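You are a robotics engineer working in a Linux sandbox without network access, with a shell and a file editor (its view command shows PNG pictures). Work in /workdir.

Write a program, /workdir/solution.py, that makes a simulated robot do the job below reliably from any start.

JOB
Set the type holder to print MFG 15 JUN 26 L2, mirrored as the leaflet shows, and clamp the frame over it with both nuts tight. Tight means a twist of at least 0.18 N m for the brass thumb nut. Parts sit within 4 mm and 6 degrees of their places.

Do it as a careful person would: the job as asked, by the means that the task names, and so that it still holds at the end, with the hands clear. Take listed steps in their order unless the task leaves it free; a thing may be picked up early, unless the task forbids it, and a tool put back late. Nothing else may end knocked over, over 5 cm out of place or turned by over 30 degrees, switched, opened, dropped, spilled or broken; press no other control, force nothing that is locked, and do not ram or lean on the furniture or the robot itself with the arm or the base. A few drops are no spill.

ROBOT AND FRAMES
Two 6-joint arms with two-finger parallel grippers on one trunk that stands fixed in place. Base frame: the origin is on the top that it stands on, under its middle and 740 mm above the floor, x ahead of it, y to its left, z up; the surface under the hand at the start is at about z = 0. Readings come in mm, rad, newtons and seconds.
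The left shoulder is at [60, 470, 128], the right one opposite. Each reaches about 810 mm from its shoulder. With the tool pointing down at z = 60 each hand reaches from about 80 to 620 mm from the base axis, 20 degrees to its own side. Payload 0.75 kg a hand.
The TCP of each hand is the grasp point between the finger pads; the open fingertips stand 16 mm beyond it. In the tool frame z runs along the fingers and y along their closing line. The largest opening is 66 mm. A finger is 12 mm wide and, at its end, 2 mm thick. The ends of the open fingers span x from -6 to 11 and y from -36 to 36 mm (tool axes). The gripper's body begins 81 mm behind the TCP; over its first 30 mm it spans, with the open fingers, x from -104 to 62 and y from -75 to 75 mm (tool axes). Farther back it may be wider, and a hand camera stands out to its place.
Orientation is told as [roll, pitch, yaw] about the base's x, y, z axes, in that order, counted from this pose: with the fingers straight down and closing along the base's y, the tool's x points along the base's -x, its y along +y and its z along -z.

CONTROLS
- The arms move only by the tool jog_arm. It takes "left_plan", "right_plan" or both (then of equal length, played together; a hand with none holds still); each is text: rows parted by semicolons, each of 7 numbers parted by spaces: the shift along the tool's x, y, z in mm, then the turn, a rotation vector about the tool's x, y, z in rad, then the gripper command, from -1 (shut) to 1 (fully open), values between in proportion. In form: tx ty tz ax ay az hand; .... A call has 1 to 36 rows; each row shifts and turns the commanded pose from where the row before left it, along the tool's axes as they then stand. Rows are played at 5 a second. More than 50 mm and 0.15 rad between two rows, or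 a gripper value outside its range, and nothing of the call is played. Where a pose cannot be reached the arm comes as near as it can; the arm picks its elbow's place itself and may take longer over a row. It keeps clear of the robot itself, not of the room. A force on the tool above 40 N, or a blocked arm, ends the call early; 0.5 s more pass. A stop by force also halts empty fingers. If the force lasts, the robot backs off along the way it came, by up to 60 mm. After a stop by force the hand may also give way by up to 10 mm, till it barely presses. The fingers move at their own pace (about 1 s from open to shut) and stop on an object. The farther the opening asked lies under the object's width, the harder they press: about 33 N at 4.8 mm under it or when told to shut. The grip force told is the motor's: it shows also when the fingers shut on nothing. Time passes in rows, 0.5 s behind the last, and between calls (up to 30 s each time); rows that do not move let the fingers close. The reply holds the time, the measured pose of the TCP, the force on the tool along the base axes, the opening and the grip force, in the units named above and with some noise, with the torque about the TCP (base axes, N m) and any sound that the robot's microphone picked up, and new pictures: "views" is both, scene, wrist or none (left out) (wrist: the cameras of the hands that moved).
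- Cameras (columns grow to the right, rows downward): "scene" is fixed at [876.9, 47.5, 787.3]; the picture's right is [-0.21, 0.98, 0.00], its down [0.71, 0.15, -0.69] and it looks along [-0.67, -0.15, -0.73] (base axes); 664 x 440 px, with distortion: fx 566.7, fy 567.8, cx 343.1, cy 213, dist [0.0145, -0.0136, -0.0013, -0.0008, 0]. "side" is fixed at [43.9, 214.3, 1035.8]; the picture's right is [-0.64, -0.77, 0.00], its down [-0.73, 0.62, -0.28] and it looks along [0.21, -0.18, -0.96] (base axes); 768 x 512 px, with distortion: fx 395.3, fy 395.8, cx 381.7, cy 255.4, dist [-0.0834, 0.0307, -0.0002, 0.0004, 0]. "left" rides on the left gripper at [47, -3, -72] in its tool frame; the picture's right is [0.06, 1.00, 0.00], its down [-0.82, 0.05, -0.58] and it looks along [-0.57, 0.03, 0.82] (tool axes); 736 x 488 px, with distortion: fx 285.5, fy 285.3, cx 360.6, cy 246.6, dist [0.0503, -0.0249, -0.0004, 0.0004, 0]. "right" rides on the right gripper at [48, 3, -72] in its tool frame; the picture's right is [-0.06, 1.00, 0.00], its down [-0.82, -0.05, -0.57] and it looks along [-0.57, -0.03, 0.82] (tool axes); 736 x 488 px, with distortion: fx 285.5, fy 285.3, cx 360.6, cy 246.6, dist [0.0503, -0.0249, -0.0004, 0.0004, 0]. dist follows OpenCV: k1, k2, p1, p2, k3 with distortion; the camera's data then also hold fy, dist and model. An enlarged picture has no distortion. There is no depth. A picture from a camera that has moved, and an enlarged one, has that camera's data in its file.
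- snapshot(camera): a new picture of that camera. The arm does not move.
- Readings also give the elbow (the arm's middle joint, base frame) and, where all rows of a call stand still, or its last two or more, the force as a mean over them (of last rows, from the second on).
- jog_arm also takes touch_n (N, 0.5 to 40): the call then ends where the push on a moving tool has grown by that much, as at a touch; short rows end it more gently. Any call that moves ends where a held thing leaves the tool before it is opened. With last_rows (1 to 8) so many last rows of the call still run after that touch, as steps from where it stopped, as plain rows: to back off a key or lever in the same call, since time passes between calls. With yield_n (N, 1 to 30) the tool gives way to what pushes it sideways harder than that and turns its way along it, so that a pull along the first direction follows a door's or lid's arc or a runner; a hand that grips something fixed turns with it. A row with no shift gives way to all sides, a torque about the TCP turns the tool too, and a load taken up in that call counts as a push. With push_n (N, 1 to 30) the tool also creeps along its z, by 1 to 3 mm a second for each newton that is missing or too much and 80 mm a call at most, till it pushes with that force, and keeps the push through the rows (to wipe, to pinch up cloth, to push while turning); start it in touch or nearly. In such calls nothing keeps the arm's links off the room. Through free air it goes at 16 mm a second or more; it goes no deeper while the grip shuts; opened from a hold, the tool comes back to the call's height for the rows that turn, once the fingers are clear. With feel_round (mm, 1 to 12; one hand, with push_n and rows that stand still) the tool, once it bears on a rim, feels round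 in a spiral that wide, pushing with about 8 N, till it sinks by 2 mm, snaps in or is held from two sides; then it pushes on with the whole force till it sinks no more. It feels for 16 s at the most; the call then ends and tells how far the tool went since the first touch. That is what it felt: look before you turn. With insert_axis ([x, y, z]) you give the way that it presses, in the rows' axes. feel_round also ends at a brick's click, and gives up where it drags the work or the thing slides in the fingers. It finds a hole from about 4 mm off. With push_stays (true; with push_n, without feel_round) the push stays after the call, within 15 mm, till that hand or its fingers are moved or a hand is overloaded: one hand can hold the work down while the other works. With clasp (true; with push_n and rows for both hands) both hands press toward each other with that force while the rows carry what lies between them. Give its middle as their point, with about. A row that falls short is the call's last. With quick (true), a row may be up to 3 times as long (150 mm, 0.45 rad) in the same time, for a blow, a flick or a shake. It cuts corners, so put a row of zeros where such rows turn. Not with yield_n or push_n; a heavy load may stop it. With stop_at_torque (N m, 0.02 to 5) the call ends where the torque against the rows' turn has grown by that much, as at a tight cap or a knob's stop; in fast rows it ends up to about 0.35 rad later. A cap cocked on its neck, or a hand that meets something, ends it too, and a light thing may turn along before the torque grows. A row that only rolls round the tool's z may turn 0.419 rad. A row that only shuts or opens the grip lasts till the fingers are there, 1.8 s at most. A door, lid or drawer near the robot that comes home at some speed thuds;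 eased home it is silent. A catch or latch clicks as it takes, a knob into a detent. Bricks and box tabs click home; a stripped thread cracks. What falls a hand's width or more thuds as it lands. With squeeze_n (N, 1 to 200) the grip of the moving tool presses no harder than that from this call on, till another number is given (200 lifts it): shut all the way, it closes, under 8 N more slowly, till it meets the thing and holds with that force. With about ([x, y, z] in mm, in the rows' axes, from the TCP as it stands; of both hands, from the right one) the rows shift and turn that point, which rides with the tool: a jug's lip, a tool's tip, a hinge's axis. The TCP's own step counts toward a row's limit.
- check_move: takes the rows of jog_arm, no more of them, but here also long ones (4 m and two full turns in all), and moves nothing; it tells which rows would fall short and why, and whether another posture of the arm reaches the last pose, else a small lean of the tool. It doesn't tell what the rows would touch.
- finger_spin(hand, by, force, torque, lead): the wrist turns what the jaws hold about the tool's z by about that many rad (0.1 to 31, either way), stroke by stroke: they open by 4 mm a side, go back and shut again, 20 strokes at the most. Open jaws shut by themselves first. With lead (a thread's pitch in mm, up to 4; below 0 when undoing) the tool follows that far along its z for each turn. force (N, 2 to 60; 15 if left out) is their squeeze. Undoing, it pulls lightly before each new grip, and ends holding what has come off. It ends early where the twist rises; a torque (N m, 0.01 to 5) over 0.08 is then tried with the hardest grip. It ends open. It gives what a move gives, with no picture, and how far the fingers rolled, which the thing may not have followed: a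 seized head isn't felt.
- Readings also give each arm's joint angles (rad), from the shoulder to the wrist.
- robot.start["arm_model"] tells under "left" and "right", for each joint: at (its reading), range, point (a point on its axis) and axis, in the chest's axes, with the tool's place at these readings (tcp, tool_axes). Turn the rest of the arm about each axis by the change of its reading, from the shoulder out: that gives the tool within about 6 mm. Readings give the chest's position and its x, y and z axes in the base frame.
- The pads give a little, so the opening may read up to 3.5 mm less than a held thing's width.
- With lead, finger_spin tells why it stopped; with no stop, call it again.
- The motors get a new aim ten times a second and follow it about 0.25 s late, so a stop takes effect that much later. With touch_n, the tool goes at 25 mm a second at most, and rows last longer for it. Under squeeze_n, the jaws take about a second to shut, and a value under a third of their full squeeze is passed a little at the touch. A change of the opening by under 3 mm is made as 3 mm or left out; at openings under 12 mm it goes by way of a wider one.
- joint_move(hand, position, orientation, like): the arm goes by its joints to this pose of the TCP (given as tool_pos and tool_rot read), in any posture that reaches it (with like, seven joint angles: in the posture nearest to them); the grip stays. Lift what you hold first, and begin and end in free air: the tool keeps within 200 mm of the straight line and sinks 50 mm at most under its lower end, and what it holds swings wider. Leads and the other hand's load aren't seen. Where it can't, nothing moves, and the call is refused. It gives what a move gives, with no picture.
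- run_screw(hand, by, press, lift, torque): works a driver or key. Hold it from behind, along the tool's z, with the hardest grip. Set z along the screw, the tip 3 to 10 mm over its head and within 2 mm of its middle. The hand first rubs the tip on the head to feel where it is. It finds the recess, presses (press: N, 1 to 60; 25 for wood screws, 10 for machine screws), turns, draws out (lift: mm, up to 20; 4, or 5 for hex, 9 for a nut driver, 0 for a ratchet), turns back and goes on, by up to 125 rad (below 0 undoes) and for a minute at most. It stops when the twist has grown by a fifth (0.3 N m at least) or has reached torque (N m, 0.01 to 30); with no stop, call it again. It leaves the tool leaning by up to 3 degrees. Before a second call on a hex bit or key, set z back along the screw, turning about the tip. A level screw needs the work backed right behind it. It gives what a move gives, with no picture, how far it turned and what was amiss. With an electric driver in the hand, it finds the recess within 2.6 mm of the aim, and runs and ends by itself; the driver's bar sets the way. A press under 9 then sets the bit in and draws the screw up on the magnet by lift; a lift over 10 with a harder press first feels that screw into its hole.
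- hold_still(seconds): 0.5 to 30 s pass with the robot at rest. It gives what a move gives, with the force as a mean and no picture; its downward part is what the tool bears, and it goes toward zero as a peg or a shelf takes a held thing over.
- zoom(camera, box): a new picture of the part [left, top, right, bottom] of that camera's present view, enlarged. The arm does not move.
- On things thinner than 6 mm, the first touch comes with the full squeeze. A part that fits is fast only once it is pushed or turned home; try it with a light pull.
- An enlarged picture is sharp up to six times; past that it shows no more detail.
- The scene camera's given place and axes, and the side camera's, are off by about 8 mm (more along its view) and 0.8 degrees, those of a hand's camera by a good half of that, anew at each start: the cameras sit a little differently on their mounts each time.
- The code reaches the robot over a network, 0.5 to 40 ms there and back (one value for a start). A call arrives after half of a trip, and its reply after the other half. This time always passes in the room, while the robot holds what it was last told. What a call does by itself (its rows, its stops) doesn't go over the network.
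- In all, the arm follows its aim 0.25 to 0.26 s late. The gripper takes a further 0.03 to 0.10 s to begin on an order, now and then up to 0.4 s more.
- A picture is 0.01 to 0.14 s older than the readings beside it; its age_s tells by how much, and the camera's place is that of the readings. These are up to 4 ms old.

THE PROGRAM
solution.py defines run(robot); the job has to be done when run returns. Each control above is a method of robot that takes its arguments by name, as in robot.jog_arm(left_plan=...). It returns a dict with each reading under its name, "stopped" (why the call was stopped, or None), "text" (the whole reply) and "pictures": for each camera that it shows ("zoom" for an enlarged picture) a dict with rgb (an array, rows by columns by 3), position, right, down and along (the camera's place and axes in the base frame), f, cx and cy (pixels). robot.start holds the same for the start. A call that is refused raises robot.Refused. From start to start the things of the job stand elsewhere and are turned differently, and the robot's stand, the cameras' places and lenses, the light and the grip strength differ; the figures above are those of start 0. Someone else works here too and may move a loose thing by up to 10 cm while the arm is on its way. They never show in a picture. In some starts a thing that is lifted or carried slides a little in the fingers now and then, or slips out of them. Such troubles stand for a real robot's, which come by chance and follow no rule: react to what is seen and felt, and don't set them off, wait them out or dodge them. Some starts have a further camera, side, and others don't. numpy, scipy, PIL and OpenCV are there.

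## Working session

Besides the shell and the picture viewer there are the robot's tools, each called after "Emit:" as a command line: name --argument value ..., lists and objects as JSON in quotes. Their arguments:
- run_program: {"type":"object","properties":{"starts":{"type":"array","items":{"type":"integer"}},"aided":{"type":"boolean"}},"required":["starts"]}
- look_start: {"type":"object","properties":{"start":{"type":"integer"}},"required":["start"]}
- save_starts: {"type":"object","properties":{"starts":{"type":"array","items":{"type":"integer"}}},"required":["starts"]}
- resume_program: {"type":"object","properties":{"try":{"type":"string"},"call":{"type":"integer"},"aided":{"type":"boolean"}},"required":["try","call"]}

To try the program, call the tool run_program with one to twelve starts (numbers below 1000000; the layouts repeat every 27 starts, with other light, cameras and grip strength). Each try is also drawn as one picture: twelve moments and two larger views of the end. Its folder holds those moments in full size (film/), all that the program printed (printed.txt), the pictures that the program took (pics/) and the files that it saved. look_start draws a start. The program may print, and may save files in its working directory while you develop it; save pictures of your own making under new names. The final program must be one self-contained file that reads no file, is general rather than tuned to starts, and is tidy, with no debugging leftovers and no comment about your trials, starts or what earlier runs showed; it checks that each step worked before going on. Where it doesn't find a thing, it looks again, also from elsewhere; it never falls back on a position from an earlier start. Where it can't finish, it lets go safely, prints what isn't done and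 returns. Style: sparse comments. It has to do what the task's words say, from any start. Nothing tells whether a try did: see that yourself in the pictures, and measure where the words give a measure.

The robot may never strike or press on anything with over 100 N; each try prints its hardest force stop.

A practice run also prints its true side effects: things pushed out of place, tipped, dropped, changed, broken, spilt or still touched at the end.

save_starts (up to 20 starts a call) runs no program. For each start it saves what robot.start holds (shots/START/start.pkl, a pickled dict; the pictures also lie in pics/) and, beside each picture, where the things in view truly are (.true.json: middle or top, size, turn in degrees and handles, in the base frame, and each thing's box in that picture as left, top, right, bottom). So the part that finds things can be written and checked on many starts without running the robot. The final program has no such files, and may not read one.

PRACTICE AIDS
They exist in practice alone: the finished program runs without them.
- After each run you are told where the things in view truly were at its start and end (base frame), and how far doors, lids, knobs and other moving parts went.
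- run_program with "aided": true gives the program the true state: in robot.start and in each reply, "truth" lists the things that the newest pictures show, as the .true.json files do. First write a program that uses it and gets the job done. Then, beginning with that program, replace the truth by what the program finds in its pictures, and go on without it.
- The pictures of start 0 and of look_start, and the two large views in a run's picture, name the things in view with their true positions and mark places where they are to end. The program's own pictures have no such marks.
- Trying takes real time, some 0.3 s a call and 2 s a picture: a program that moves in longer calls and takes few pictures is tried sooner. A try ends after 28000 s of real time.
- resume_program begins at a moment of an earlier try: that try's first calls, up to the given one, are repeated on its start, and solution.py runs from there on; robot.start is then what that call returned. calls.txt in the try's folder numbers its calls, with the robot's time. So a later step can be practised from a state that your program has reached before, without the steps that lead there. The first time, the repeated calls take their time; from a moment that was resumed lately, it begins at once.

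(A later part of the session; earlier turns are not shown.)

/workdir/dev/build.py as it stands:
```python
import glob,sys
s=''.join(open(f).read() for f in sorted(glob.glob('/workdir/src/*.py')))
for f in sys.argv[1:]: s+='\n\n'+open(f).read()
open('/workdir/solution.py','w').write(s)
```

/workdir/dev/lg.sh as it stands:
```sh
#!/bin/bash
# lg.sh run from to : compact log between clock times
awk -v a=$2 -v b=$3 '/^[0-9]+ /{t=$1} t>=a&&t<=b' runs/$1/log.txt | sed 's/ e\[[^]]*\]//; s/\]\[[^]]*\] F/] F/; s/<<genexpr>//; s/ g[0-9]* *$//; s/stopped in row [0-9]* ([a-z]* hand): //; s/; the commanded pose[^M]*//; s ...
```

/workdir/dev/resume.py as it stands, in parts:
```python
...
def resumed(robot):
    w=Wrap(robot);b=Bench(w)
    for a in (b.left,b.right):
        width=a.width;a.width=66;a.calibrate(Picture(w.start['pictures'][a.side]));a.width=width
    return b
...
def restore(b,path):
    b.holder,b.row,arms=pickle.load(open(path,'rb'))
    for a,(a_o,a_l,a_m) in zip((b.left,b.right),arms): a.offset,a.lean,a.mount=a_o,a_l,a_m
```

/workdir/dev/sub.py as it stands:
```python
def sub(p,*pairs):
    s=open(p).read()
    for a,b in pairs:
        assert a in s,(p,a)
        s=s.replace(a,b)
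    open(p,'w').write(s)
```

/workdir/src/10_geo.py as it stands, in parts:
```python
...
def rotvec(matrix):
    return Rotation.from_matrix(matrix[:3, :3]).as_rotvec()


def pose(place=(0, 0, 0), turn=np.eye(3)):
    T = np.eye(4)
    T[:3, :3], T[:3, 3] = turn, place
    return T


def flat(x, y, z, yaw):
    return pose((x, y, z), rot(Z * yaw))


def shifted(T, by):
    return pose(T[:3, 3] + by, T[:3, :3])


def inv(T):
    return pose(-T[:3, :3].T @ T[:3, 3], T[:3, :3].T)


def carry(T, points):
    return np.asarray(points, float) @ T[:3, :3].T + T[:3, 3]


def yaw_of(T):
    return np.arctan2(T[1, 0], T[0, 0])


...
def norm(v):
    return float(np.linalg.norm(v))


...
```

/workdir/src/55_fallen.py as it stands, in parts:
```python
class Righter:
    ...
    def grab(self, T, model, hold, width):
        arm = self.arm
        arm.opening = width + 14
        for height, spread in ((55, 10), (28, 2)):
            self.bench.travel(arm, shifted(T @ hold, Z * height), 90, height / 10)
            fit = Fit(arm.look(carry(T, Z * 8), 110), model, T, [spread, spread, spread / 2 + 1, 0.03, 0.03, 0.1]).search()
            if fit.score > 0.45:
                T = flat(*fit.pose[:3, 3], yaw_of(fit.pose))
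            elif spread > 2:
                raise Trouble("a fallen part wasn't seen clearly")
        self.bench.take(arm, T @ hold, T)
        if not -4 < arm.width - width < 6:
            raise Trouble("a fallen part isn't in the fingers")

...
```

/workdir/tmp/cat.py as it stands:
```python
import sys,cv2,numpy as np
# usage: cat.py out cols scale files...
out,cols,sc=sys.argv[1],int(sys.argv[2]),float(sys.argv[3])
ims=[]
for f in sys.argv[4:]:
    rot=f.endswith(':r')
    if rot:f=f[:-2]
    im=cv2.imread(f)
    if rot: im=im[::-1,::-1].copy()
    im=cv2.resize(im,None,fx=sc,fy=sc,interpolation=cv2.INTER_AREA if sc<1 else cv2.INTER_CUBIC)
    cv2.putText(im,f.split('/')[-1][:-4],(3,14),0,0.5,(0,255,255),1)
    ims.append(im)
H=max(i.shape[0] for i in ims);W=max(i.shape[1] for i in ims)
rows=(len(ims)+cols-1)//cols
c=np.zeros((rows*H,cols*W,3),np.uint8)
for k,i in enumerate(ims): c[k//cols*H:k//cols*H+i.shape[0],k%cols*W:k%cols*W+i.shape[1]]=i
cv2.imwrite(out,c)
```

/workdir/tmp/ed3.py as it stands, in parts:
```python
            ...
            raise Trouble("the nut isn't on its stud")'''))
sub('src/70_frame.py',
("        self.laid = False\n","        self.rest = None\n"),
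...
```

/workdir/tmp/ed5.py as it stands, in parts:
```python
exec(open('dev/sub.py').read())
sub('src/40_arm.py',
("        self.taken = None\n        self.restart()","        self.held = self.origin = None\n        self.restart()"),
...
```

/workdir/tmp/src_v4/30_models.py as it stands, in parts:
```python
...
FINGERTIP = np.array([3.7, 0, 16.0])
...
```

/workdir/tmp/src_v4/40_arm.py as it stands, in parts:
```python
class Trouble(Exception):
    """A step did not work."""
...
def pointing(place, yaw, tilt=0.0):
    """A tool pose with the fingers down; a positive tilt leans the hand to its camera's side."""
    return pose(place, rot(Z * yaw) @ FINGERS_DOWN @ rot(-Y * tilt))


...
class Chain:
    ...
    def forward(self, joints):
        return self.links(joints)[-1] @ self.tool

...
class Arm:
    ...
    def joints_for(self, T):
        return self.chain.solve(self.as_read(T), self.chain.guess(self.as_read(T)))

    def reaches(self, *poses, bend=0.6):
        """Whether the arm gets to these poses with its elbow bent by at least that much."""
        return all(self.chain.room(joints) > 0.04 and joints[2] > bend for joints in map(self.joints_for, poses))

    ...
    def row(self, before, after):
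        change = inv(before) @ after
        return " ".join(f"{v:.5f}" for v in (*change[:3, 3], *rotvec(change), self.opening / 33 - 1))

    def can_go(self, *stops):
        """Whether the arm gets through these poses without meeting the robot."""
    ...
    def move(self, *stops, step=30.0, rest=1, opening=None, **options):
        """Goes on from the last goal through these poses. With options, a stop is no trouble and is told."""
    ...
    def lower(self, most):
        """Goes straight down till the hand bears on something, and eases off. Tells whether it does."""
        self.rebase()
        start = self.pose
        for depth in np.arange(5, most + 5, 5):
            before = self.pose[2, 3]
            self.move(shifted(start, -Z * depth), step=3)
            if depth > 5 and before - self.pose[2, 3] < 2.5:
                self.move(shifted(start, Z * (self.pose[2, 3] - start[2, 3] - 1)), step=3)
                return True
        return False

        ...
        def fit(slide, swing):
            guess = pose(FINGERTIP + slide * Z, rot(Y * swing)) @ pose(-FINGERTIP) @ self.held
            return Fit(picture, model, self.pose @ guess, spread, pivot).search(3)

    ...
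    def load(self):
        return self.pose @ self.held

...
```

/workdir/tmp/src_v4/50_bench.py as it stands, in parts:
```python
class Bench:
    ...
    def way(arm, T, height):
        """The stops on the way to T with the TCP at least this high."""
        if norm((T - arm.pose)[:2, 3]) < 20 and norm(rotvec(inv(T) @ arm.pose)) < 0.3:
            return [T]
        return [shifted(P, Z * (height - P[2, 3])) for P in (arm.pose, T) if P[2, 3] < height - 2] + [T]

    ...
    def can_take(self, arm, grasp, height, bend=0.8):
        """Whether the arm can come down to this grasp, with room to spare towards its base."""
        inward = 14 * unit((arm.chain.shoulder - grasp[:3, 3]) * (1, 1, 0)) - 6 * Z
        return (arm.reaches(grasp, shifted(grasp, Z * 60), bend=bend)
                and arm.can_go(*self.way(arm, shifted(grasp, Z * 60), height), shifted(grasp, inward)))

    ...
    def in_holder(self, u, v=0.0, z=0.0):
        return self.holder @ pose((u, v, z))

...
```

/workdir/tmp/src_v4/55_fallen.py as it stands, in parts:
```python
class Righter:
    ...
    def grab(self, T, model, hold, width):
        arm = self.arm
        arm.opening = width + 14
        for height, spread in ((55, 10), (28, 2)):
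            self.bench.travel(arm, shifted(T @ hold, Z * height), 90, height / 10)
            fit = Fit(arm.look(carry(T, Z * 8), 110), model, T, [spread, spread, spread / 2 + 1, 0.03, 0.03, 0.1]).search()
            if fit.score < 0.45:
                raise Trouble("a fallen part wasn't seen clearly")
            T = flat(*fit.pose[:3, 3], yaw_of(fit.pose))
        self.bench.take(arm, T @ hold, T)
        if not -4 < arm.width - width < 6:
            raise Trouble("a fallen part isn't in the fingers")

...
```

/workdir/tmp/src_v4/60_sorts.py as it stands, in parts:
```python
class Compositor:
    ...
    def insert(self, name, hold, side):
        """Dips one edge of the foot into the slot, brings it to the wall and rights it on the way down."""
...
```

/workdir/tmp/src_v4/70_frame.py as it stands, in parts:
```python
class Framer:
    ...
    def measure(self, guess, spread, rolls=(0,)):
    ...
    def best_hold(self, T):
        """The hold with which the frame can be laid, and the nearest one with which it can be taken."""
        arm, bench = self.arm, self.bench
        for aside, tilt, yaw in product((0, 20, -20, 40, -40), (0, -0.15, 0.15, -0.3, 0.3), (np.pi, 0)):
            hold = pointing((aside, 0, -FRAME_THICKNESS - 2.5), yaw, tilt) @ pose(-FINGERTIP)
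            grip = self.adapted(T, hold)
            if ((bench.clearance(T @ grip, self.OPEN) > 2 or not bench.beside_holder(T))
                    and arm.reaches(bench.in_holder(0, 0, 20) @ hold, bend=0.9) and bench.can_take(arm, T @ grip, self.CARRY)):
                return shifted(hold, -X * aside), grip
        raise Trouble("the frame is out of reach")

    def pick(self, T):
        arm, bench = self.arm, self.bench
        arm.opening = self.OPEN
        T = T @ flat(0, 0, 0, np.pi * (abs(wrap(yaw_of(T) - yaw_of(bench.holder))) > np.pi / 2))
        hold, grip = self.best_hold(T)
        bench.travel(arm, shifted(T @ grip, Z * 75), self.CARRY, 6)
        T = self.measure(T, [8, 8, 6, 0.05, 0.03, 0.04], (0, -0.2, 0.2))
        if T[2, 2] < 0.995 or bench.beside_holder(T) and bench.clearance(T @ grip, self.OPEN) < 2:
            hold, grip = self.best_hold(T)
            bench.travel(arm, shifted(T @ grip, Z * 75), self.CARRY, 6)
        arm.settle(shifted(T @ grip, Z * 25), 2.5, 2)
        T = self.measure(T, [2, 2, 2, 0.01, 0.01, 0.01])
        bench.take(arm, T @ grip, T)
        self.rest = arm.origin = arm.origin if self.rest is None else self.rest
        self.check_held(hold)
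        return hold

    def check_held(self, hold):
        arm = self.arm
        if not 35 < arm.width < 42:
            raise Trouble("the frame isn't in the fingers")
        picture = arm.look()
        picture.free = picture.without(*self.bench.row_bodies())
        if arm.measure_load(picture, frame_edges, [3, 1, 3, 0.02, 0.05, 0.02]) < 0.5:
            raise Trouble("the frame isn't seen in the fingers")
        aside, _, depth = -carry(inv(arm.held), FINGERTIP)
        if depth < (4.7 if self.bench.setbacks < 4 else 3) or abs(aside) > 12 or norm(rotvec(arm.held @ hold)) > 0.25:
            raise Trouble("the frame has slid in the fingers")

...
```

```bash
cd /workdir && cat dev/resume.py; sed -n 244,252p runs/044_start47/calls.txt; ls runs | sed 's/.*_start//' | awk '{print $1%27}' | sort -n | uniq -c | tr -s ' \n' ' '; echo; python3 - <<'E'
import glob,json
rows=[]
for s in range(27):
    L=[]
    for f in glob.glob(f'/workdir/shots/{s}/**/*.true.json',recursive=True):
        d=json.load(open(f)); d=d if isinstance(d,list) else d.get('things',d)
        L+=d if isinstance(d,list) else []
    fr=[t for t in L if 'clamp frame' in str(t.get('name'))]
    if s==0 and fr: print(fr[0])
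    if fr:
        t=fr[0]; m=t.get('middle',t.get('top'))
        print(s,m,t.get('turn',t.get('turn_deg')), round(((m[0]-60)**2+(m[1]+470)**2)**.5),end=' | ')
E
```

```text
import pickle,os,re
class Wrap:
    def __init__(s,robot):
        s._r=robot;n=int(re.search(r'start(\d+)',os.getcwd()).group(1))
        s.start=dict(pickle.load(open(f'/workdir/shots/{n}/start.pkl','rb')))
        s.start.update({k:v for k,v in robot.hold_still(seconds=0.5).items() if k.startswith(('left_','right_'))})
    def __getattr__(s,k): return getattr(s._r,k)
def resumed(robot):
    w=Wrap(robot);b=Bench(w)
    for a in (b.left,b.right):
        width=a.width;a.width=66;a.calibrate(Picture(w.start['pictures'][a.side]));a.width=width
    return b
def keep(b):
    pickle.dump((b.holder,b.row,[(a.offset,a.lean,a.mount) for a in(b.left,b.right)]),open('state.pkl','wb'))
def restore(b,path):
    b.holder,b.row,arms=pickle.load(open(path,'rb'))
    for a,(a_o,a_l,a_m) in zip((b.left,b.right),arms): a.offset,a.lean,a.mount=a_o,a_l,a_m
244 301.9 s snapshot
245 302.1 s zoom
246 302.3 s snapshot
247 302.6 s snapshot
248 305.8 s jog_arm
249 305.8 s snapshot
250 305.9 s snapshot
251 306.3 s check_move
252 306.3 s check_move
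 16 0 5 1 2 2 11 3 1 4 3 5 3 6 6 7 5 8 1 9 5 10 5 11 2 12 1 13 3 14 1 15 5 16 1 17 1 18 2 19 1 20 1 21 2 22 1 24 1 25 3 26 
{'name': 'clamp frame', 'centre': [365.0, -340.0, 17.0], 'size': [252.0, 40.0, 5.0], 'yaw': -101.0, 'tilt': 0, 'foot_top_z': [14.0, 19.0]}Traceback (most recent call last):
  File "<stdin>", line 12, in <module>
TypeError: 'NoneType' object is not subscriptable
```

```bash
cd /workdir && python3 - <<'E'
import glob,json
for s in range(27):
    L=[]
    for f in glob.glob(f'/workdir/shots/{s}/**/*.true.json',recursive=True):
        d=json.load(open(f)); d=d if isinstance(d,list) else d.get('things',d)
        L+=d if isinstance(d,list) else []
    fr=[t for t in L if 'clamp frame' in str(t.get('name'))]
    rs=[t for t in L if 'frame rest' in str(t.get('name'))]
    if rs and s<4: print(rs[0])
    if fr:
        t=fr[0]; m=t['centre']
        print(s,m[:2],t['yaw'], round(((m[0]-60)**2+(m[1]+470)**2)**.5),end=' | ')
E
cat > dev/r1.py <<'E'
def run(robot):
    b=resumed(robot);restore(b,'/workdir/runs/044_start47/state8.pkl');arm=b.right
    T=flat(208,-388,19,np.radians(-76));seen=set()
    oc=arm.robot._r.check_move
    for yaw in (np.pi,0):
      for aside in (0,-10,-20,-30,-40,20):
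        out=[]
        for tilt in (-0.6,-.45,-.3,-.15,0,.15,.3,.45,.6):
            hold=pointing((aside,0,-7.5),yaw,tilt)@pose(-FINGERTIP);g=T@hold
            a=arm.reaches(g,shifted(g,Z*60),bend=0.8);l=arm.reaches(b.in_holder(0,0,20)@hold,bend=0.9)
            c=a and b.can_take(arm,g,120);d=a and arm.can_go(*b.way(arm,shifted(g,Z*60),120),g)
            j=arm.joints_for(g)
            out.append(f"{int(a)}{int(l)}{int(d)}{int(c)}({j[2]:.2f})" if j is not None else '-')
        print(round(yaw,1),aside,*out)
    g=T@pointing((0,0,-7.5),np.pi,0)@pose(-FINGERTIP)
    print(arm.joints_for(g),arm.chain.low,arm.chain.high)
    path=arm.path([*b.way(arm,shifted(g,Z*60),120),shifted(g,np.array([-12,-7,-6]))],40.)
    poses=[arm.chain.forward(j) for j in [arm.goal]+path]
    print(robot.check_move(right_plan=';'.join(arm.row(a,c) for a,c in zip(poses,poses[1:])))['text'])
E
sed -i "s#shots/{n}/#shots/{n if n<40 else n%27}/#" dev/resume.py
python3 dev/build.py dev/resume.py dev/r1.py
```

```text
0 [365.0, -340.0] -101.0 332 | 1 [256.0, -345.0] -90.0 232 | 2 [251.0, -351.0] -74.0 225 | 3 [311.0, -349.0] -59.0 279 | 4 [346.0, -340.0] -115.0 314 | 5 [402.0, -374.0] -78.0 355 | 6 [334.0, -257.0] -110.0 347 | 7 [262.0, -355.0] -90.0 232 | 8 [268.0, -306.0] -120.0 265 | 9 [320.0, -342.0] -99.0 290 | 10 [238.0, -322.0] -99.0 231 | 11 [263.0, -333.0] -81.0 245 | 12 [267.0, -286.0] -115.0 277 | 13 [207.0, -344.0] -87.0 194 | 14 [240.0, -351.0] -84.0 216 | 15 [348.0, -352.0] -82.0 311 | 16 [305.0, -340.0] -63.0 277 | 17 [354.0, -308.0] -88.0 336 | 18 [220.0, -366.0] -92.0 191 | 19 [327.0, -362.0] -83.0 288 | 20 [208.0, -388.0] -76.0 169 | 21 [326.0, -377.0] -86.0 282 | 22 [314.0, -342.0] -117.0 284 | 23 [311.0, -355.0] -73.0 276 | 24 [333.0, -294.0] -112.0 325 | 25 [306.0, -399.0] -113.0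 256 | 26 [303.0, -351.0] -107.0 271 | 
```

Emit:
resume_program --try "044_start47" --call 250

```text
start 47: the program ran to its end; ended at 315 s after 218 calls; force stops 0; side effects: none; picture: runs/045_start47/film.png
truly, at the start (base frame, mm): mfg type middle [276.0, 292.0, 19.0], turned -63.0 degrees; figure one type middle [202.0, 189.0, 19.0], turned -63.0 degrees; figure five type middle [278.0, 163.0, 19.0], turned -63.0 degrees; june type middle [200.0, 318.0, 19.0], turned -63.0 degrees; figure two type middle [150.0, 293.0, 19.0], turned -63.0 degrees; figure six type middle [328.0, 188.0, 19.0], turned -63.0 degrees; letter l type middle [226.0, 266.0, 19.0], turned -63.0 degrees; figure two type middle [302.0, 240.0, 19.0], turned -63.0 degrees; clamp frame middle [208.0, -388.0, 17.0], turned -76.0 degrees; brass thumb nut middle [182.0, -165.0, 6.0], turned 142.0 degrees; brass thumb nut middle [369.0, -287.0, 6.0], turned 176.0 degrees; leaflet middle [535.0, -105.0, 133.0], turned -93.0 degrees; july type middle [252.0, 215.0, 19.0], turned -63.0 degrees; exp type middle [229.0, 138.0, 19.0], turned -63.0 degrees; type case middle [239.0, 240.0, 6.0], turned -63.0 degrees; figure seven type middle [176.0, 241.0, 19.0], turned -63.0 degrees
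truly, at the end (base frame, mm): mfg type middle [235.0, -111.0, 39.0], turned -90.0 degrees; figure one type middle [235.0, -86.0, 39.0], turned -90.0 degrees; figure five type middle [235.0, -72.0, 39.0], turned -90.0 degrees; june type middle [235.0, -47.0, 39.0], turned -90.0 degrees; figure two type middle [235.0, -22.0, 39.0], turned -90.0 degrees; figure six type middle [235.0, -8.0, 39.0], turned -90.0 degrees; letter l type middle [235.0, 6.0, 39.0], turned -90.0 degrees; figure two type middle [235.0, 20.0, 39.0], turned -90.0 degrees; clamp frame middle [208.0, -388.0, 17.0], turned -76.0 degrees; brass thumb nut middle [182.0, -165.0, 6.0], turned 142.0 degrees; brass thumb nut middle [369.0, -287.0, 6.0], turned 176.0 degrees; figure three type middle [250.0, 343.0, 19.0], turned -63.0 degrees; figure seven type middle [176.0, 241.0, 19.0], turned -63.0 degrees; july type middle [252.0, 215.0, 19.0], turned -63.0 degrees; type case middle [239.0, 240.0, 6.0], turned -63.0 degrees; frame rest middle [208.0, -388.0, 7.0], turned -76.0 degrees
3.1 0 1010(2.53) 1110(2.58) 1100(2.62) 1100(2.66) 1100(2.69) 1100(2.71) 1100(2.72) 1100(2.71) 1100(2.70)
3.1 -10 1010(2.50) 1110(2.55) 1110(2.60) 1100(2.64) 1100(2.68) 1100(2.70) 1100(2.72) 1100(2.72) 1100(2.71)
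3.1 -20 1011(2.47) 1011(2.53) 1110(2.58) 1110(2.63) 1100(2.67) 1100(2.70) 1100(2.72) 1100(2.72) 1100(2.72)
3.1 -30 1011(2.44) 1011(2.50) 1111(2.56) 1110(2.61) 1110(2.65) 1100(2.69) 1100(2.71) 1100(2.73) 1100(2.73)
3.1 -40 1011(2.41) 1011(2.47) 1111(2.53) 1111(2.59) 1110(2.64) 1110(2.68) 1100(2.71) 1100(2.73) 1100(2.73)
3.1 20 1100(2.58) 1100(2.62) 1100(2.66) 1100(2.69) 1100(2.71) 1100(2.71) 1100(2.71) 1100(2.70) 1100(2.67)
0 0 1100(2.70) 1100(2.71) 1100(2.72) 1100(2.71) 1100(2.70) 1100(2.67) 1100(2.63) 1110(2.59) 1010(2.54)
0 -10 1100(2.71) 1100(2.72) 1100(2.72) 1100(2.71) 1100(2.69) 1100(2.65) 1110(2.61) 1110(2.57) 1010(2.51)
0 -20 1100(2.72) 1100(2.73) 1100(2.72) 1100(2.70) 1100(2.68) 1110(2.64) 1110(2.59) 1110(2.54) 1011(2.49)
0 -30 1100(2.73) 1100(2.73) 1100(2.72) 1100(2.70) 1110(2.66) 1110(2.62) 1110(2.57) 1011(2.52) 1011(2.46)
0 -40 1100(2.74) 1100(2.73) 1100(2.72) 1110(2.69) 1110(2.65) 1110(2.60) 1111(2.55) 1011(2.49) 1011(2.43)
0 20 1100(2.67) 1100(2.69) 1100(2.71) 1100(2.72) 1100(2.71) 1100(2.69) 1100(2.67) 1100(2.63) 1100(2.59)
[ 0.59426217 -0.36977497  2.6892942  -0.04206375  0.78287113 -1.26780775] [-3.05433 -1.81514  0.03491 -3.05433 -1.8326  -3.05433] [3.05433 1.22173 3.10669 3.05433 2.19911 3.05433]
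right hand would fall short: row 18, 19 (row 18: the arm would meet the robot's body; short by 11.0 mm and 0.0 rad; no clear posture reaches the last pose from here; it does with the tool turned by [-0.471, 0.227, -0.017] rad about the base axes)
```

```bash
cd /workdir && python3 - <<'E'
import sys; sys.path.insert(0,'dev')
from sub import sub
sub('src/70_frame.py',
("product((0, 20, -20, 40, -40), (0,","product((0, 15, -15, 30, -30, 45, -45), (0,"),
("return shifted(hold, -X * aside), grip","return hold, grip"),
("""        aside, _, depth = -carry(inv(arm.held), FINGERTIP)
        if depth < (4.7 if self.bench.setbacks < 4 else 3) or abs(aside) > 12 or norm(rotvec(arm.held @ hold)) > 0.25:
""","""        tip = carry(inv(arm.held), FINGERTIP)
        if (-tip[2] < (4.7 if self.bench.setbacks < 4 else 3) or abs(tip - carry(hold, FINGERTIP))[0] > 12
                or norm(rotvec(arm.held @ hold)) > 0.25):
"""))
sub('src/40_arm.py',
("""        start = self.pose
        for depth in np.arange(5, most + 5, 5):
            before = self.pose[2, 3]
            self.move(shifted(start, -Z * depth), step=3)
            if depth > 5 and before - self.pose[2, 3] < 2.5:
""","""        start = self.pose
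        self.move(shifted(start, -Z * 5), step=3)
        unloaded = max(self.force[2], 3)
        for depth in np.arange(10, most + 5, 5):
            before = self.pose[2, 3]
            self.move(shifted(start, -Z * depth), step=3)
            if before - self.pose[2, 3] < 2.5 or self.force[2] > unloaded + 8:
"""))
E
echo "--- lower logs: first step force vs later steps"; for r in runs/04[034]_*; do grep -h "lower<put_down" $r/log.txt | sed 's/.*at\[\(.*\)\] miss.*F\[\([^]]*\)\].*/\1 \2/' | awk '{printf "%s/%s ", $3,$6} END{if(NR)print ""}' | cut -c1-420; done | head -12
echo "--- start43"; dev/lg.sh 044_start43 316 329 150 | tail -22
```

```text
--- lower logs: first step force vs later steps
40.4/4. 35.7/3.6 30.8/2.5 27.7/9.6 26.3/23.3 26.5/-4. 41.6/2.7 37.5/2.3 32.2/2. 26.9/3.3 23.7/6.8 23.5/19.2 23.5/-3. 29.9/1.1 26.8/3.3 21.8/3.8 21.5/9.2 22.2/-4.7 
36.6/2.9 32./3.4 27.9/3.7 26./19.3 25.9/-2. 41.3/3.1 36.8/3.4 36.6/13.5 36.7/-5.1 
33.9/2.4 28.7/3. 24./3.8 22.4/14.5 22.6/-3. 42.7/3.4 42.5/13.1 42.1/-1.8 34.6/3.2 29.6/2.4 26.7/9.6 25./17.4 24.9/-3.2 41.8/6. 41.8/13. 41.8/-1.4 
36.1/2.5 31./2.4 26./4.5 22.5/8.3 21.9/17.5 22./-3.4 40.8/2. 38.5/8.8 38.6/-2.1 38.6/2.9 33.8/3.4 28.6/3.7 24.6/9.7 24.3/23.1 24.7/-1.7 41.9/2.5 39.3/8.1 38.8/16.2 38.9/-0.8 
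33.8/2.4 29.3/3.6 25.2/2.6 20.8/3.1 20.4/13. 20.3/-3.1 
31.7/2.6 25.9/2.6 21.6/3.4 16.7/2.3 15.1/7.3 15.3/-2.8 
31.3/2.4 27./3.5 22./1.9 17.8/5.8 17.8/12.3 18.1/-3.6 31.2/2.3 26.7/3.8 21.6/2.3 18.7/6.7 18.7/10.8 19.8/-4.7 
30.9/3.4 25.8/3.5 21./3.4 16.1/5.3 14.8/15.7 15.1/-4.3 36.1/3.9 30.5/2.9 25.2/2.9 21.8/7.6 19.4/13.8 20.6/-2.6 30.6/2. 26.8/3.8 21.2/3. 20.1/8.1 20.4/-3.8 
34.1/4. 30./2.7 25.1/2.2 20.6/5.8 20.5/11.7 20.7/-3.8 
46.3/3.5 41.8/2.7 36.5/2.8 32.3/2.7 26.9/5.1 26.5/14.3 26.8/-5.9 
30.4/2.5 25.2/3.1 20.9/3.5 16.8/6.8 16.9/12.2 16.9/-2.7 
42.8/2.2 37.1/2.4 32.1/2.6 29./12.9 25.2/18.2 20.8/25.3 20.9/2.1 40.6/3.5 35.7/2.4 30.8/3. 25.6/2.1 20.9/6.8 20.4/30.1 20.4/-4. 41.1/2.5 35.9/2.7 30.7/2. 27.4/12.4 22.8/16.9 19.7/28.4 19.8/0.8 41./3.1 36.2/3. 30.2/3.1 25./2.9 19.8/5.1 19.6/28.9 19.8/-2.9 40.8/2.6 36.5/2.8 31.3/2.3 28.9/10.8 28.9/-3.4 41.3/2.8 36.8/3.1 31.8/3.6 28.7/12.2 26.1/20.1 19.2/13.3 19./38.2 19.3/-1.2 42./2.8 37.2/2.8 31.6/3.4 28.7/13.1 25.3/1
--- start43
319 r travel<pick at[307.5 -328.6 104. ] miss[1.1 2.8 1.7] F[0.4 1.3 4.3] w54.1
 fit319 pick<fit_frame s0.74 n214 d[-0.9 -0.3 0.4][-1.1 -0. 0.8] H:[289.5 66.5 -16.7] [0.1 -0.5 27.3]
 fit320 pick<fit_frame s0.81 n233 d[1.1 -0.5 2.2][3.1 -0.1 0.8] H:[291.2 67.6 -14.9] [-7. -2.1 27.2]
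 fit321 pick<fit_frame s0.81 n229 d[3.4 -0.2 3.8][1. 0.5 0.6] H:[293.6 67.8 -13.4] [13.3 3.1 27.1]
320 r travel<pick at[304. -335.2 104.6] miss[-1.3 0.6 -1.1] F[5.8 3.6 1.2] w54.1
321 r settle<pick at[304.1 -335.2 56.1] miss[-1.2 0.6 0.4] F[0.6 0.2 3.9] w54.1
 fit322 pick<fit_frame s0.69 n199 d[-1.3 0. -2. ][-0.1 -0.2 0.5] H:[292.2 67.6 -15.3] [13.3 2.8 27.5]
323 r settle<take at[303.5 -334.1 36.1] miss[-1.7 0.2 -1.7] F[-0.5 -2.2 1.7] w54.1
324 r settle<take at[306.2 -333. 38.7] miss[1. 1.3 0.9] F[-3.6 -4. 0.1] w54.1
325 r settle<take at[305.6 -333.9 30.1] miss[0.4 0.4 1.3] F[0.2 1.5 5.3] w54.1
326 r settle<take at[305.6 -333.9 27.9] miss[0.4 0.4 -0.9] F[-0.1 1.6 4.3] w54.1
327 r take<pick at[305.3 -335.4 26.9] miss[0.1 -1.1 -1.9] F[-0.4 0.8 3.6] w38.1
328 r take<pick at[304.7 -336.2 40.9] miss[-0.5 -1.9 -1.9] F[-0.3 0.4 -6.9] w38.1
 fit323 fit<measure_load s0.49 n136 d[-3.1 0.1 -5.1][-0.5 2. -0. ] H:[291. 67.5 -7.3] [12.4 4.2 27.6]
!! the frame isn't seen in the fingers
 held [3. -0.1 4.1] [-0.4 -1.9 -0. ]
!!! the frame isn't seen in the fingers
```

```bash
cd /workdir && echo "--- 21"; dev/lg.sh 044_start21 390 399 170 | tail -7; echo "--- 14";  dev/lg.sh 044_start14 372 379 170 | tail -7; echo "--- 26"; dev/lg.sh 044_start26 455 474 170 | tail -16
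```

```text
--- 21
398 r travel<pick at[231.2 -314.3 89.8] miss[-0.3 1.2 1.3] F[-1.4 -0.1 3.3] w44.2
 fit357 find_nuts<pick s0.22 n13 d[3.4 0.5 2.4][0. -0. -0.] H:[267. 90.3 -22.6] [0. -0. 88.9]
 fit358 find_nuts<pick s0.89 n62 d[-1.2 -2.7 1.6][0. 0. 0.] H:[262.7 -1.8 -23.4] [0. 0.1 88.9]
399 r settle<pick at[232. -319.9 45.1] miss[0.2 1.3 0.9] F[-0.8 1.1 2.9] w44.2
 fit359 pick<fetch s0.00 n0 d[0. 0. 0.][0. 0. 0.] H:[262.7 -1.8 -23.4] [0. 0. 88.9]
!! the nut wasn't seen clearly
!!! the nut wasn't seen clearly
--- 14
377 r travel<pick at[399.3 -49.5 88.1] miss[-0.1 1. -0.4] F[1.4 0.2 3.6] w44.0
 fit346 find_nuts<pick s0.80 n56 d[-1.3 -1.1 -1.6][-0. 0.1 -0. ] H:[53.8 108.3 -26.6] [-0.1 0. 90.1]
 fit347 find_nuts<pick s0.60 n21 d[-1. 0.5 -0.6][0. -0.1 0. ] H:[14.4 62.8 -25.6] [0. -0. 90.1]
379 r settle<pick at[394.8 -52. 40.2] miss[0.1 0.4 -0.7] F[1.9 1.1 3.6] w44.0
 fit348 pick<fetch s0.00 n0 d[0. 0. 0.][0. 0. 0.] H:[53.8 108.3 -26.6] [0. 0. 90.1]
!! the nut wasn't seen clearly
!!! the nut wasn't seen clearly
--- 26
455 r start_thread at[227.8 -157.6 65.3] miss[-1.6 0.2 0.2] F[1. -0.5 7.4] w24.1
463 r spin<start_thread at[228.5 -158.1 65.3] miss[-1.3 -0.7 0.2] F[-3. -7.9 3.9] w24.1
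465 r start_thread at[229. -158.4 76.4] miss[-0.9 -1.1 -1.7] F[1. -0.2 -5. ] w24.1
474 r travel<start_thread at[206.3 -157.7 120. ] miss[-1.1 0.1 -0.1] F[2.6 4.4 -1.1] w24.1
 fit376 fit<measure_load s0.60 n47 d[0.4 0.3 -3.9][0.1 0.2 -0. ] H:[111.4 -22.7 71. ] [0. 0.2 -149.4]
!! the nut has slid in the fingers
 held [-2.5 -3.3 5.5] [0.2 0.2 -0. ]
!!! the nut has slid in the fingers
```

```bash
cd /workdir && python3 tmp/cat.py tmp/a.png 2 0.7 runs/044_start21/ov/358.jpg runs/044_start21/ov/359.jpg runs/044_start14/ov/346.jpg runs/044_start14/ov/348.jpg; dev/lg.sh 044_start26 436 456 170 | tail -22
```

```text
437 r start_thread at[229.5 -159. 76.2] miss[-0.7 0.3 -1.3] F[-0.6 0.1 -5.6] w24.1
446 r travel<start_thread at[205.4 -157.6 119.9] miss[-0. 0.1 0.4] F[2.9 4.3 -0.9] w24.1
 fit366 fit<measure_load s0.64 n46 d[1.1 1.5 -0.6][0.3 -0. 0. ] H:[111.5 -23. 74.9] [-0.7 1. -149.4]
 held [-2.1 -3. 1.6] [0.4 0.2 -0. ]
 fit373 sight_holder<start_thread s0.82 n347 d[0.6 -0.1 -0.5][-0.3 0.1 0.3] 
448 r settle<start_thread at[209.7 -159.3 85.8] miss[0.3 -1.5 0.7] F[0.4 0.9 3. ] w24.1
 fit374 sight_holder<start_thread s0.83 n338 d[-0.5 -0.1 0.3][0. -0.2 -0.4] 
 fit375 start_thread s0.62 n15 d[-0.2 0.3 0. ][0. 0. 0.] H:[111.8 0.3 14. ] [0. 0. 0.]
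450 r settle<start_thread at[227.2 -158.3 80.9] miss[-2.2 -0.5 -0.2] F[-4.4 -6.8 -0.9] w24.1
451 r settle<start_thread at[231.8 -158.4 80.9] miss[2.4 -0.6 -0.2] F[-4.1 -6.3 -0.5] w24.1
452 r settle<start_thread at[228.7 -155.7 75.2] miss[-0.7 2.1 1.6] F[0.1 0.2 2.5] w24.1
453 r settle<start_thread at[229. -157.9 73.2] miss[-0.4 -0.1 -0.4] F[1.6 1.1 3.1] w24.1
455 r start_thread at[227.8 -157.6 65.3] miss[-1.6 0.2 0.2] F[1. -0.5 7.4] w24.1
```

View /workdir/tmp/a.png

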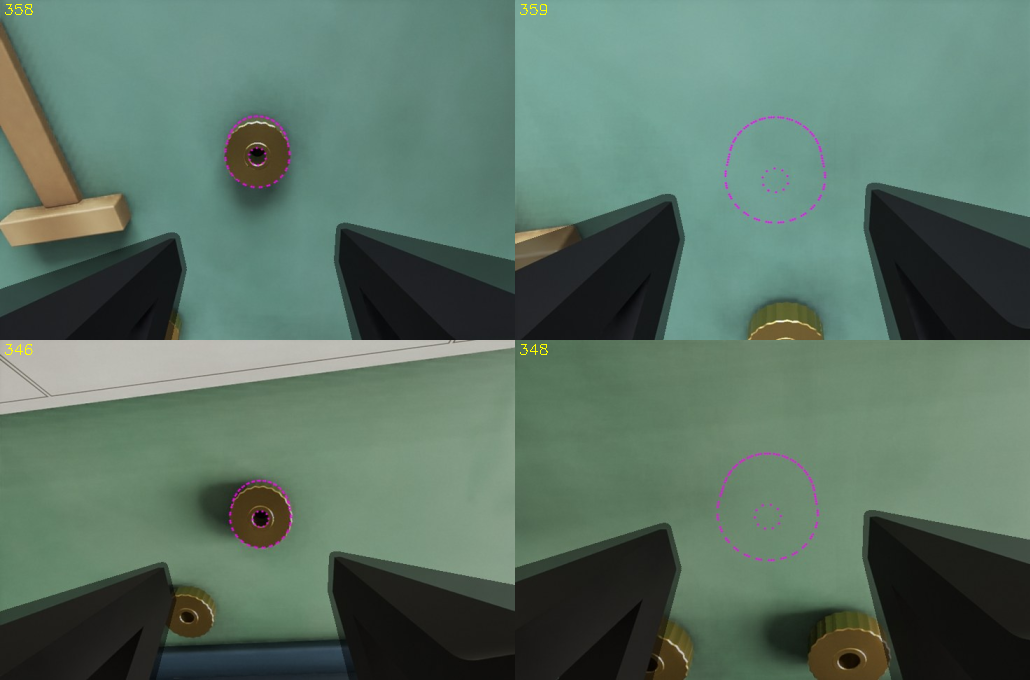

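```bash
cd /workdir && python3 - <<'E'
import sys; sys.path.insert(0,'dev')
from sub import sub
sub('src/55_fallen.py',
("""            if fit.score > 0.45:
                T = flat(*fit.pose[:3, 3], yaw_of(fit.pose))
            elif spread > 2:
                raise Trouble("a fallen part wasn't seen clearly")
""","""            if fit.score < 0.45:
                raise Trouble("a fallen part wasn't seen clearly")
            T = flat(*fit.pose[:3, 3], yaw_of(fit.pose))
"""))
sub('src/70_frame.py',
("        T = self.measure(T, [8, 8, 6, 0.05, 0.03, 0.04], (0, -0.2, 0.2))","        T = self.measure(T, [8, 8, 6, 0.05, 0.03, 0.04], (0,) if self.rest is None else (0, -0.2, 0.2))"))
E
dev/lg.sh 044_start26 385 560 150 | grep -E "held|start_thread at|!!|##|start_thread s|measure_load|take<pick" | head -50; echo; for r in runs/044_*; do echo -n "$r spins: $(grep -c 'spin<start_thread' $r/log.txt) held: "; awk '/## fasten/{f=1} f&&/held/' $r/log.txt | sed 's/ *held *//; s/\] .*/]/' | tr -s ' ' | tr '\n' ' ' | cut -c1-200; echo; done
```

```text
411 r take<pick at[160.3 -184.3 17.9] miss[0.1 -0.7 0.1] F[0.9 1.6 4.5] w24.7
412 r take<pick at[159.6 -185.3 31.5] miss[-0.6 -1.7 -0.3] F[0.2 0.4 -6. ] w24.7
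 fit348 fit<measure_load s0.73 n52 d[0.6 0.9 -0.2][-0.9 0.1 -0. ] H:[143.1 -70. -12.5] [-1. -0.7 90.7]
 held [-0.9 -1.3 0.3] [0.7 0.7 -0. ]
418 r travel<start_thread at[203.7 -156.7 119.3] miss[-1.6 0.9 0.5] F[-4.2 -6.5 -2.5] w24.7
 fit356 fit<measure_load s0.67 n48 d[0.2 0.1 -0.6][0.2 0.1 -0. ] H:[110.7 -23. 74.7] [-0.3 1.1 -149. ]
 held [-1.1 -1.4 1. ] [0.5 0.5 -0. ]
 fit363 sight_holder<start_thread s0.83 n338 d[-1.9 2.5 0.2][-0.4 -0.3 -0.6] 
420 r settle<start_thread at[207.1 -156.3 86.4] miss[-0.4 1.3 2. ] F[0.3 1.8 2.7] w24.7
 fit364 sight_holder<start_thread s0.83 n338 d[-0.4 0.4 0.1][0.1 0. -0.2] 
 fit365 start_thread s0.55 n12 d[-0.3 0.1 0. ][0. 0. -0.] H:[111.7 0.1 14. ] [0. 0. -0.]
422 r settle<start_thread at[225.2 -159.3 78.8] miss[-2.2 -1.6 -1.7] F[-3.7 -6.5 -0.6] w24.7
423 r settle<start_thread at[227.6 -157.9 80.6] miss[0.2 -0.2 0.1] F[-4.6 -5.5 -0.1] w24.7
424 r settle<start_thread at[228.5 -157.4 74.4] miss[1.1 0.3 1.4] F[-0.3 2.1 4.1] w24.7
425 r settle<start_thread at[226.2 -157.6 72.3] miss[-1.2 0.1 -0.7] F[1.6 0.1 3.5] w24.7
426 r settle<start_thread at[227.2 -158.4 72.7] miss[-0.2 -0.7 -0.3] F[-4.8 -5.1 -1. ] w24.7
428 r start_thread at[229.7 -157.3 68.6] miss[2.3 0.4 4.1] F[-0.2 -0.2 9.6] w24.5
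435 r spin<start_thread at[228.8 -158.3 65. ] miss[-1.3 1. 0.5] F[3.3 5.9 -0.2] w24.1
437 r start_thread at[229.5 -159. 76.2] miss[-0.7 0.3 -1.3] F[-0.6 0.1 -5.6] w24.1
446 r travel<start_thread at[205.4 -157.6 119.9] miss[-0. 0.1 0.4] F[2.9 4.3 -0.9] w24.1
 fit366 fit<measure_load s0.64 n46 d[1.1 1.5 -0.6][0.3 -0. 0. ] H:[111.5 -23. 74.9] [-0.7 1. -149.4]
 held [-2.1 -3. 1.6] [0.4 0.2 -0. ]
 fit373 sight_holder<start_thread s0.82 n347 d[0.6 -0.1 -0.5][-0.3 0.1 0.3] 
448 r settle<start_thread at[209.7 -159.3 85.8] miss[0.3 -1.5 0.7] F[0.4 0.9 3. ] w24.1
 fit374 sight_holder<start_thread s0.83 n338 d[-0.5 -0.1 0.3][0. -0.2 -0.4] 
 fit375 start_thread s0.62 n15 d[-0.2 0.3 0. ][0. 0. 0.] H:[111.8 0.3 14. ] [0. 0. 0.]
450 r settle<start_thread at[227.2 -158.3 80.9] miss[-2.2 -0.5 -0.2] F[-4.4 -6.8 -0.9] w24.1
451 r settle<start_thread at[231.8 -158.4 80.9] miss[2.4 -0.6 -0.2] F[-4.1 -6.3 -0.5] w24.1
452 r settle<start_thread at[228.7 -155.7 75.2] miss[-0.7 2.1 1.6] F[0.1 0.2 2.5] w24.1
453 r settle<start_thread at[229. -157.9 73.2] miss[-0.4 -0.1 -0.4] F[1.6 1.1 3.1] w24.1
455 r start_thread at[227.8 -157.6 65.3] miss[-1.6 0.2 0.2] F[1. -0.5 7.4] w24.1
463 r spin<start_thread at[228.5 -158.1 65.3] miss[-1.3 -0.7 0.2] F[-3. -7.9 3.9] w24.1
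465 r start_thread at[229. -158.4 76.4] miss[-0.9 -1.1 -1.7] F[1. -0.2 -5. ] w24.1
474 r travel<start_thread at[206.3 -157.7 120. ] miss[-1.1 0.1 -0.1] F[2.6 4.4 -1.1] w24.1
 fit376 fit<measure_load s0.60 n47 d[0.4 0.3 -3.9][0.1 0.2 -0. ] H:[111.4 -22.7 71. ] [0. 0.2 -149.4]
!! the nut has slid in the fingers
 held [-2.5 -3.3 5.5] [0.2 0.2 -0. ]
!!! the nut has slid in the fingers
## fasten 112.0
514 r take<pick at[78.3 -235.2 18.7] miss[0.7 -0.8 -0. ] F[-0.9 3.5 -1.1] w24.1
515 r take<pick at[78.3 -235.5 31.1] miss[0.7 -1.1 -1.6] F[1.2 -0.6 -6.1] w24.3
 fit393 fit<measure_load s0.74 n52 d[0.2 2.5 0.3][-0.7 0.1 0. ] H:[194.1 -149. -12.6] [-1. -0.6 90.8]
 held [-0.2 -2.5 0.1] [-0. 0.9 -0.2]
520 r travel<start_thread at[200.4 -153.9 117.8] miss[-5.8 3.7 -0.8] F[-4. -6.1 -1.8] w24.3
 fit401 fit<measure_load s0.77 n55 d[-0. -0.1 -0.3][1.4 -0.2 0. ] H:[107.8 -26.8 73.8] [-0.1 -1.5 -179.1]
 held [-0.2 -2.6 0.5] [0.2 -0.6 -0.2]
 fit408 sight_holder<start_thread s0.83 n339 d[-1.9 3.6 1.3][-1.2 -0.7 -0.1] 
522 r settle<start_thread at[207.6 -157.8 85.7] miss[-0.8 -0.2 1.7] F[0. 1.8 2.8] w24.3
 fit409 sight_holder<start_thread s0.82 n335 d[-0.2 0.5 -0.2][0. 0.1 -0.3] 
 fit410 start_thread s0.59 n13 d[-0.3 0.1 0. ][0. 0. -0.] H:[111.7 0.1 14. ] [0. 0. -0.]

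runs/044_start14 spins: 3 held: [ 1.3 -0.2 -1. ] [ 1.3 -0.2 -0.9] [ 1.3 -0.2 -1. ] [-0.7 -0.2 0. ] [-0.4 0.2 0.6] [-0.4 0.3 0.8] 

runs/044_start21 spins: 2 held: [-0.2 -1.1 -0.5] [-0.2 -1.3 -0.2] [-0.2 -2.9 -0.6] [-1.2 0.1 -1.1] [-1.4 0.1 -1.3] 

runs/044_start24 spins: 2 held: [-0.5 -0.3 -0.2] [-0.2 -1.8 -1. ] [-0.2 -1.9 -0.8] [ 1. -0.2 0.2] [-0.2 -0. -2.4] [-0.3 -0. -2.3] 

runs/044_start26 spins: 4 held: [ 1. -0.2 -0.3] [-0.9 -1.3 0.3] [-1.1 -1.4 1. ] [-2.1 -3. 1.6] [-2.5 -3.3 5.5] [-0.2 -2.5 0.1] [-0.2 -2.6 0.5] [0.2 0.3 0.2] [-0.2 -0.2 -1.3] [-0.2 -0.2 -1.3] 

runs/044_start41 spins: 2 held: [ 2.4 0.2 -1.3] [ 2.4 0.2 -1.3] [1.1 0.1 0.2] [-0.1 0.6 0. ] [-0.2 0.6 0.1] 

runs/044_start43 spins: 2 held: [-0.1 0.1 -0.8] [-0.2 0.1 -0.6] [-2.2 -0. -0.7] [-2.3 0.1 -0.8] 

runs/044_start45 spins: 2 held: [-2.4 -0.3 0.6] [-2.3 -0.3 0.7] [-0.2 -0.1 0.3] [-0.4 3.5 2. ] [-0.3 3.6 2.1] 

runs/044_start47 spins: 2 held: [-0.2 -1.2 -1.2] [-0.2 -1.1 -1.3] [ 0.4 0.6 -0.5] [-0.9 0. -0.1] [-0.9 0. -0. ] 

runs/044_start49 spins: 2 held: [-0.5 -1.6 1. ] [-0.2 -2.2 -1.1] [-0.3 -2.3 -1.1] [ 1.4 -0.2 -0.8] [-0.4 -1.3 0.2] [-0.5 -1.3 0.1] 

runs/044_start52 spins: 5 held: [-1.3 0.3 -1.7] [-1.2 0.2 -1.5] [-1.2 0.3 -2.3] [-0.2 -0. -1.1] [-0.2 0. -2.9] [-0.3 -1.2 1.1] [-0.4 -0. -0.4] [-0.3 -0. -0.5] 

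runs/044_start55 spins: 2 held: [-0. 0.1 -0.9] [-0. 0.1 -0.9] [-2.5 0.7 0. ] [-1. -0. -0.1] [-1. 0. -0.] 

runs/044_start8 spins: 3 held: [-0. 0. -1.7] [ 0. 0.1 -1.7] [ 2.1 -0.6 -1.6] [ 2.2 -0.8 -1.6] [ 2.4 -0.8 -1.8] 
```

```bash
cd /workdir && for r in runs/044_*; do echo -n "${r#runs/044_}: "; grep -E "spin<stroke.*STOP|^gap" $r/log.txt | sed -E 's/.*(grown by|grew by|by) ([0-9.]+) N m.*M\[[^,]*, [^,]*, ([^]]*)\].*/\2(\3)/; s/^gap (.{0,4}).*/gap \1 |/' | cut -c1-60 | tr '\n' ' '; echo; done; grep -m2 "spin<stroke.*STOP" runs/044_start8/log.txt | cut -c1-400
```

```text
start14: gap None | 634 r spin<stroke at[ 288.5 -108.9   62. ] miss[-0.  0. -0.] 639 r spin<stroke at[ 288.2 -106.    60.1] miss[ 0.  0. -0.] gap 2.52 | 911 l spin<stroke at[289.6 108.7  62.2] miss[ 0.  0. -0.][ 0 917 l spin<stroke at[289.4 109.5  60.7] miss[-0. -0.  0.][-0 gap 1.89 | 
start21: gap None | 657 r spin<stroke at[ 227.6 -172.5   62. ] miss[-0.  0. -0.] 670 r spin<stroke at[ 227.8 -172.    61.9] miss[ 0.  0. -0.] gap 1.88 | 949 l spin<stroke at[225.9  47.   61.6] miss[ 0. -0. -0.][ 0 954 l spin<stroke at[226.2  46.4  61.5] miss[ 0.  0. -0.][ 0 gap 2.69 | 
start24: 640 r spin<stroke at[ 286.2 -108.6   62.1] miss[ 0. -0. -0.] 646 r spin<stroke at[ 285.  -110.3   60.9] miss[-0. -0. -0.] gap 1.30 | 922 l spin<stroke at[286.7 106.2  60.8] miss[ 0. -0. -0.][ 0 928 l spin<stroke at[286.2 109.5  60.3] miss[ 0. -0. -0.][ 0 gap 2.31 | 
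start26: gap None | 738 r spin<stroke at[ 225.  -156.    62.2] miss[0. 0. 0.][-0 764 r spin<stroke at[ 225.7 -153.8   62.1] miss[0. 0. 0.][-0 gap 2.12 | 1034 l spin<stroke at[233.7  61.8  62.5] miss[ 0. -0. -0.][- 1040 l spin<stroke at[233.4  62.8  60.1] miss[ 0. -0. -0.][  gap 2.23 | 
start41: 584 r spin<stroke at[ 290.  -108.7   62. ] miss[ 0. -0. -0.] 590 r spin<stroke at[ 289.1 -109.8   60.7] miss[ 0.  0. -0.] gap 2.46 | 864 l spin<stroke at[286.3 112.2  61.9] miss[ 0.  0. -0.][ 0 894 l spin<stroke at[285.5 110.8  62.1] miss[ 0. -0. -0.][ 0 gap 3.60 | 
start43: 618 r spin<stroke at[ 241.  -154.    61.6] miss[ 0.  0. -0.] 630 r spin<stroke at[ 242.  -152.9   61.8] miss[ 0.  0. -0.] gap 1.99 | 875 l spin<stroke at[242.6  63.2  61.8] miss[-0. -0. -0.][-0 882 l spin<stroke at[242.5  64.6  61.7] miss[ 0. -0. -0.][ 0 gap 1.06 | 
start45: 582 r spin<stroke at[ 286.4 -151.7   62. ] miss[ 0.  0. -0.] 588 r spin<stroke at[ 286.5 -151.7   62.7] miss[ 0.  0. -0.] gap 1.23 | 862 l spin<stroke at[285.8  64.3  61.8] miss[ 0. -0. -0.][ 0 874 l spin<stroke at[284.8  64.7  61.9] miss[-0.  0. -0.][ 0 gap 1.73 | 
start47: 784 r spin<stroke at[ 235.5 -166.1   61.5] miss[-0.  0.  0.] 790 r spin<stroke at[ 236.3 -165.5   61.3] miss[-0.  0.  0.] gap 2.17 | 1054 l spin<stroke at[234.1  53.6  62.8] miss[ 0. -0. -0.][  1086 l spin<stroke at[232.8  55.5  62.6] miss[ 0. -0. -0.][- gap 1.40 | 
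start49: 606 r spin<stroke at[ 291.9 -108.6   62.4] miss[ 0.  0. -0.] 611 r spin<stroke at[ 292.7 -105.8   61.5] miss[ 0.  0. -0.] gap 1.95 | 882 l spin<stroke at[290.  110.4  62.2] miss[-0. -0. -0.][-0 889 l spin<stroke at[289.4 110.2  62.2] miss[-0. -0. -0.][-0 gap 1.41 | 
start52: 668 r spin<stroke at[ 247.2 -151.6   62.4] miss[ 0.  0. -0.] 674 r spin<stroke at[ 249.4 -151.    62.4] miss[-0.  0.  0.] gap 2.74 | 944 l spin<stroke at[242.   68.1  62.7] miss[ 0. -0.  0.][ 0 969 l spin<stroke at[241.   66.8  62.2] miss[ 0. -0. -0.][-0 gap 3.55 | 
start55: 604 r spin<stroke at[ 235.7 -156.6   61.6] miss[ 0.  0. -0.] 610 r spin<stroke at[ 237.8 -154.7   62. ] miss[ 0. -0.  0.] gap 3.07 | 884 l spin<stroke at[233.   64.4  60.9] miss[ 0. -0. -0.][-0 897 l spin<stroke at[231.5  59.9  63.1] miss[ 0. -0.  0.][ 0 gap 2.42 | 
start8: 605 r spin<stroke at[ 236.2 -163.7   62.6] miss[ 0.  0. -0.] 611 r spin<stroke at[ 236.3 -163.6   62.9] miss[-0. -0. -0.] gap 1.29 | 874 l spin<stroke at[233.4  51.1  62.8] miss[ 0. -0. -0.][-0 885 l spin<stroke at[231.8  50.7  63.6] miss[ 0. -0. -0.][0. gap 2.06 | 
605 r spin<stroke at[ 236.2 -163.7   62.6] miss[ 0.  0. -0.][-0. -0.  0.] F[-0.2  1.5  0.2] w24.0 g33 STOP stopped in row 14 (right hand): the torque grew by the amount asked; the commanded pose is now the measured on M[-0.07, -0.03, -0.18] stopped in row 14 (right hand): the torque grew by the amount asked; the commanded pose is now the measured one
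611 r spin<stroke at[ 236.3 -163.6   62.9] miss[-0. -0. -0.][-0.  0.  0.] F[0.5 1.4 1.4] w24.0 g33 STOP stopped in row 4 (right hand): the torque grew by the amount asked; the commanded pose is now the measured one M[-0.15, -0.01, -0.2] stopped in row 4 (right hand): the torque grew by the amount asked; the commanded pose is now the measured one
```

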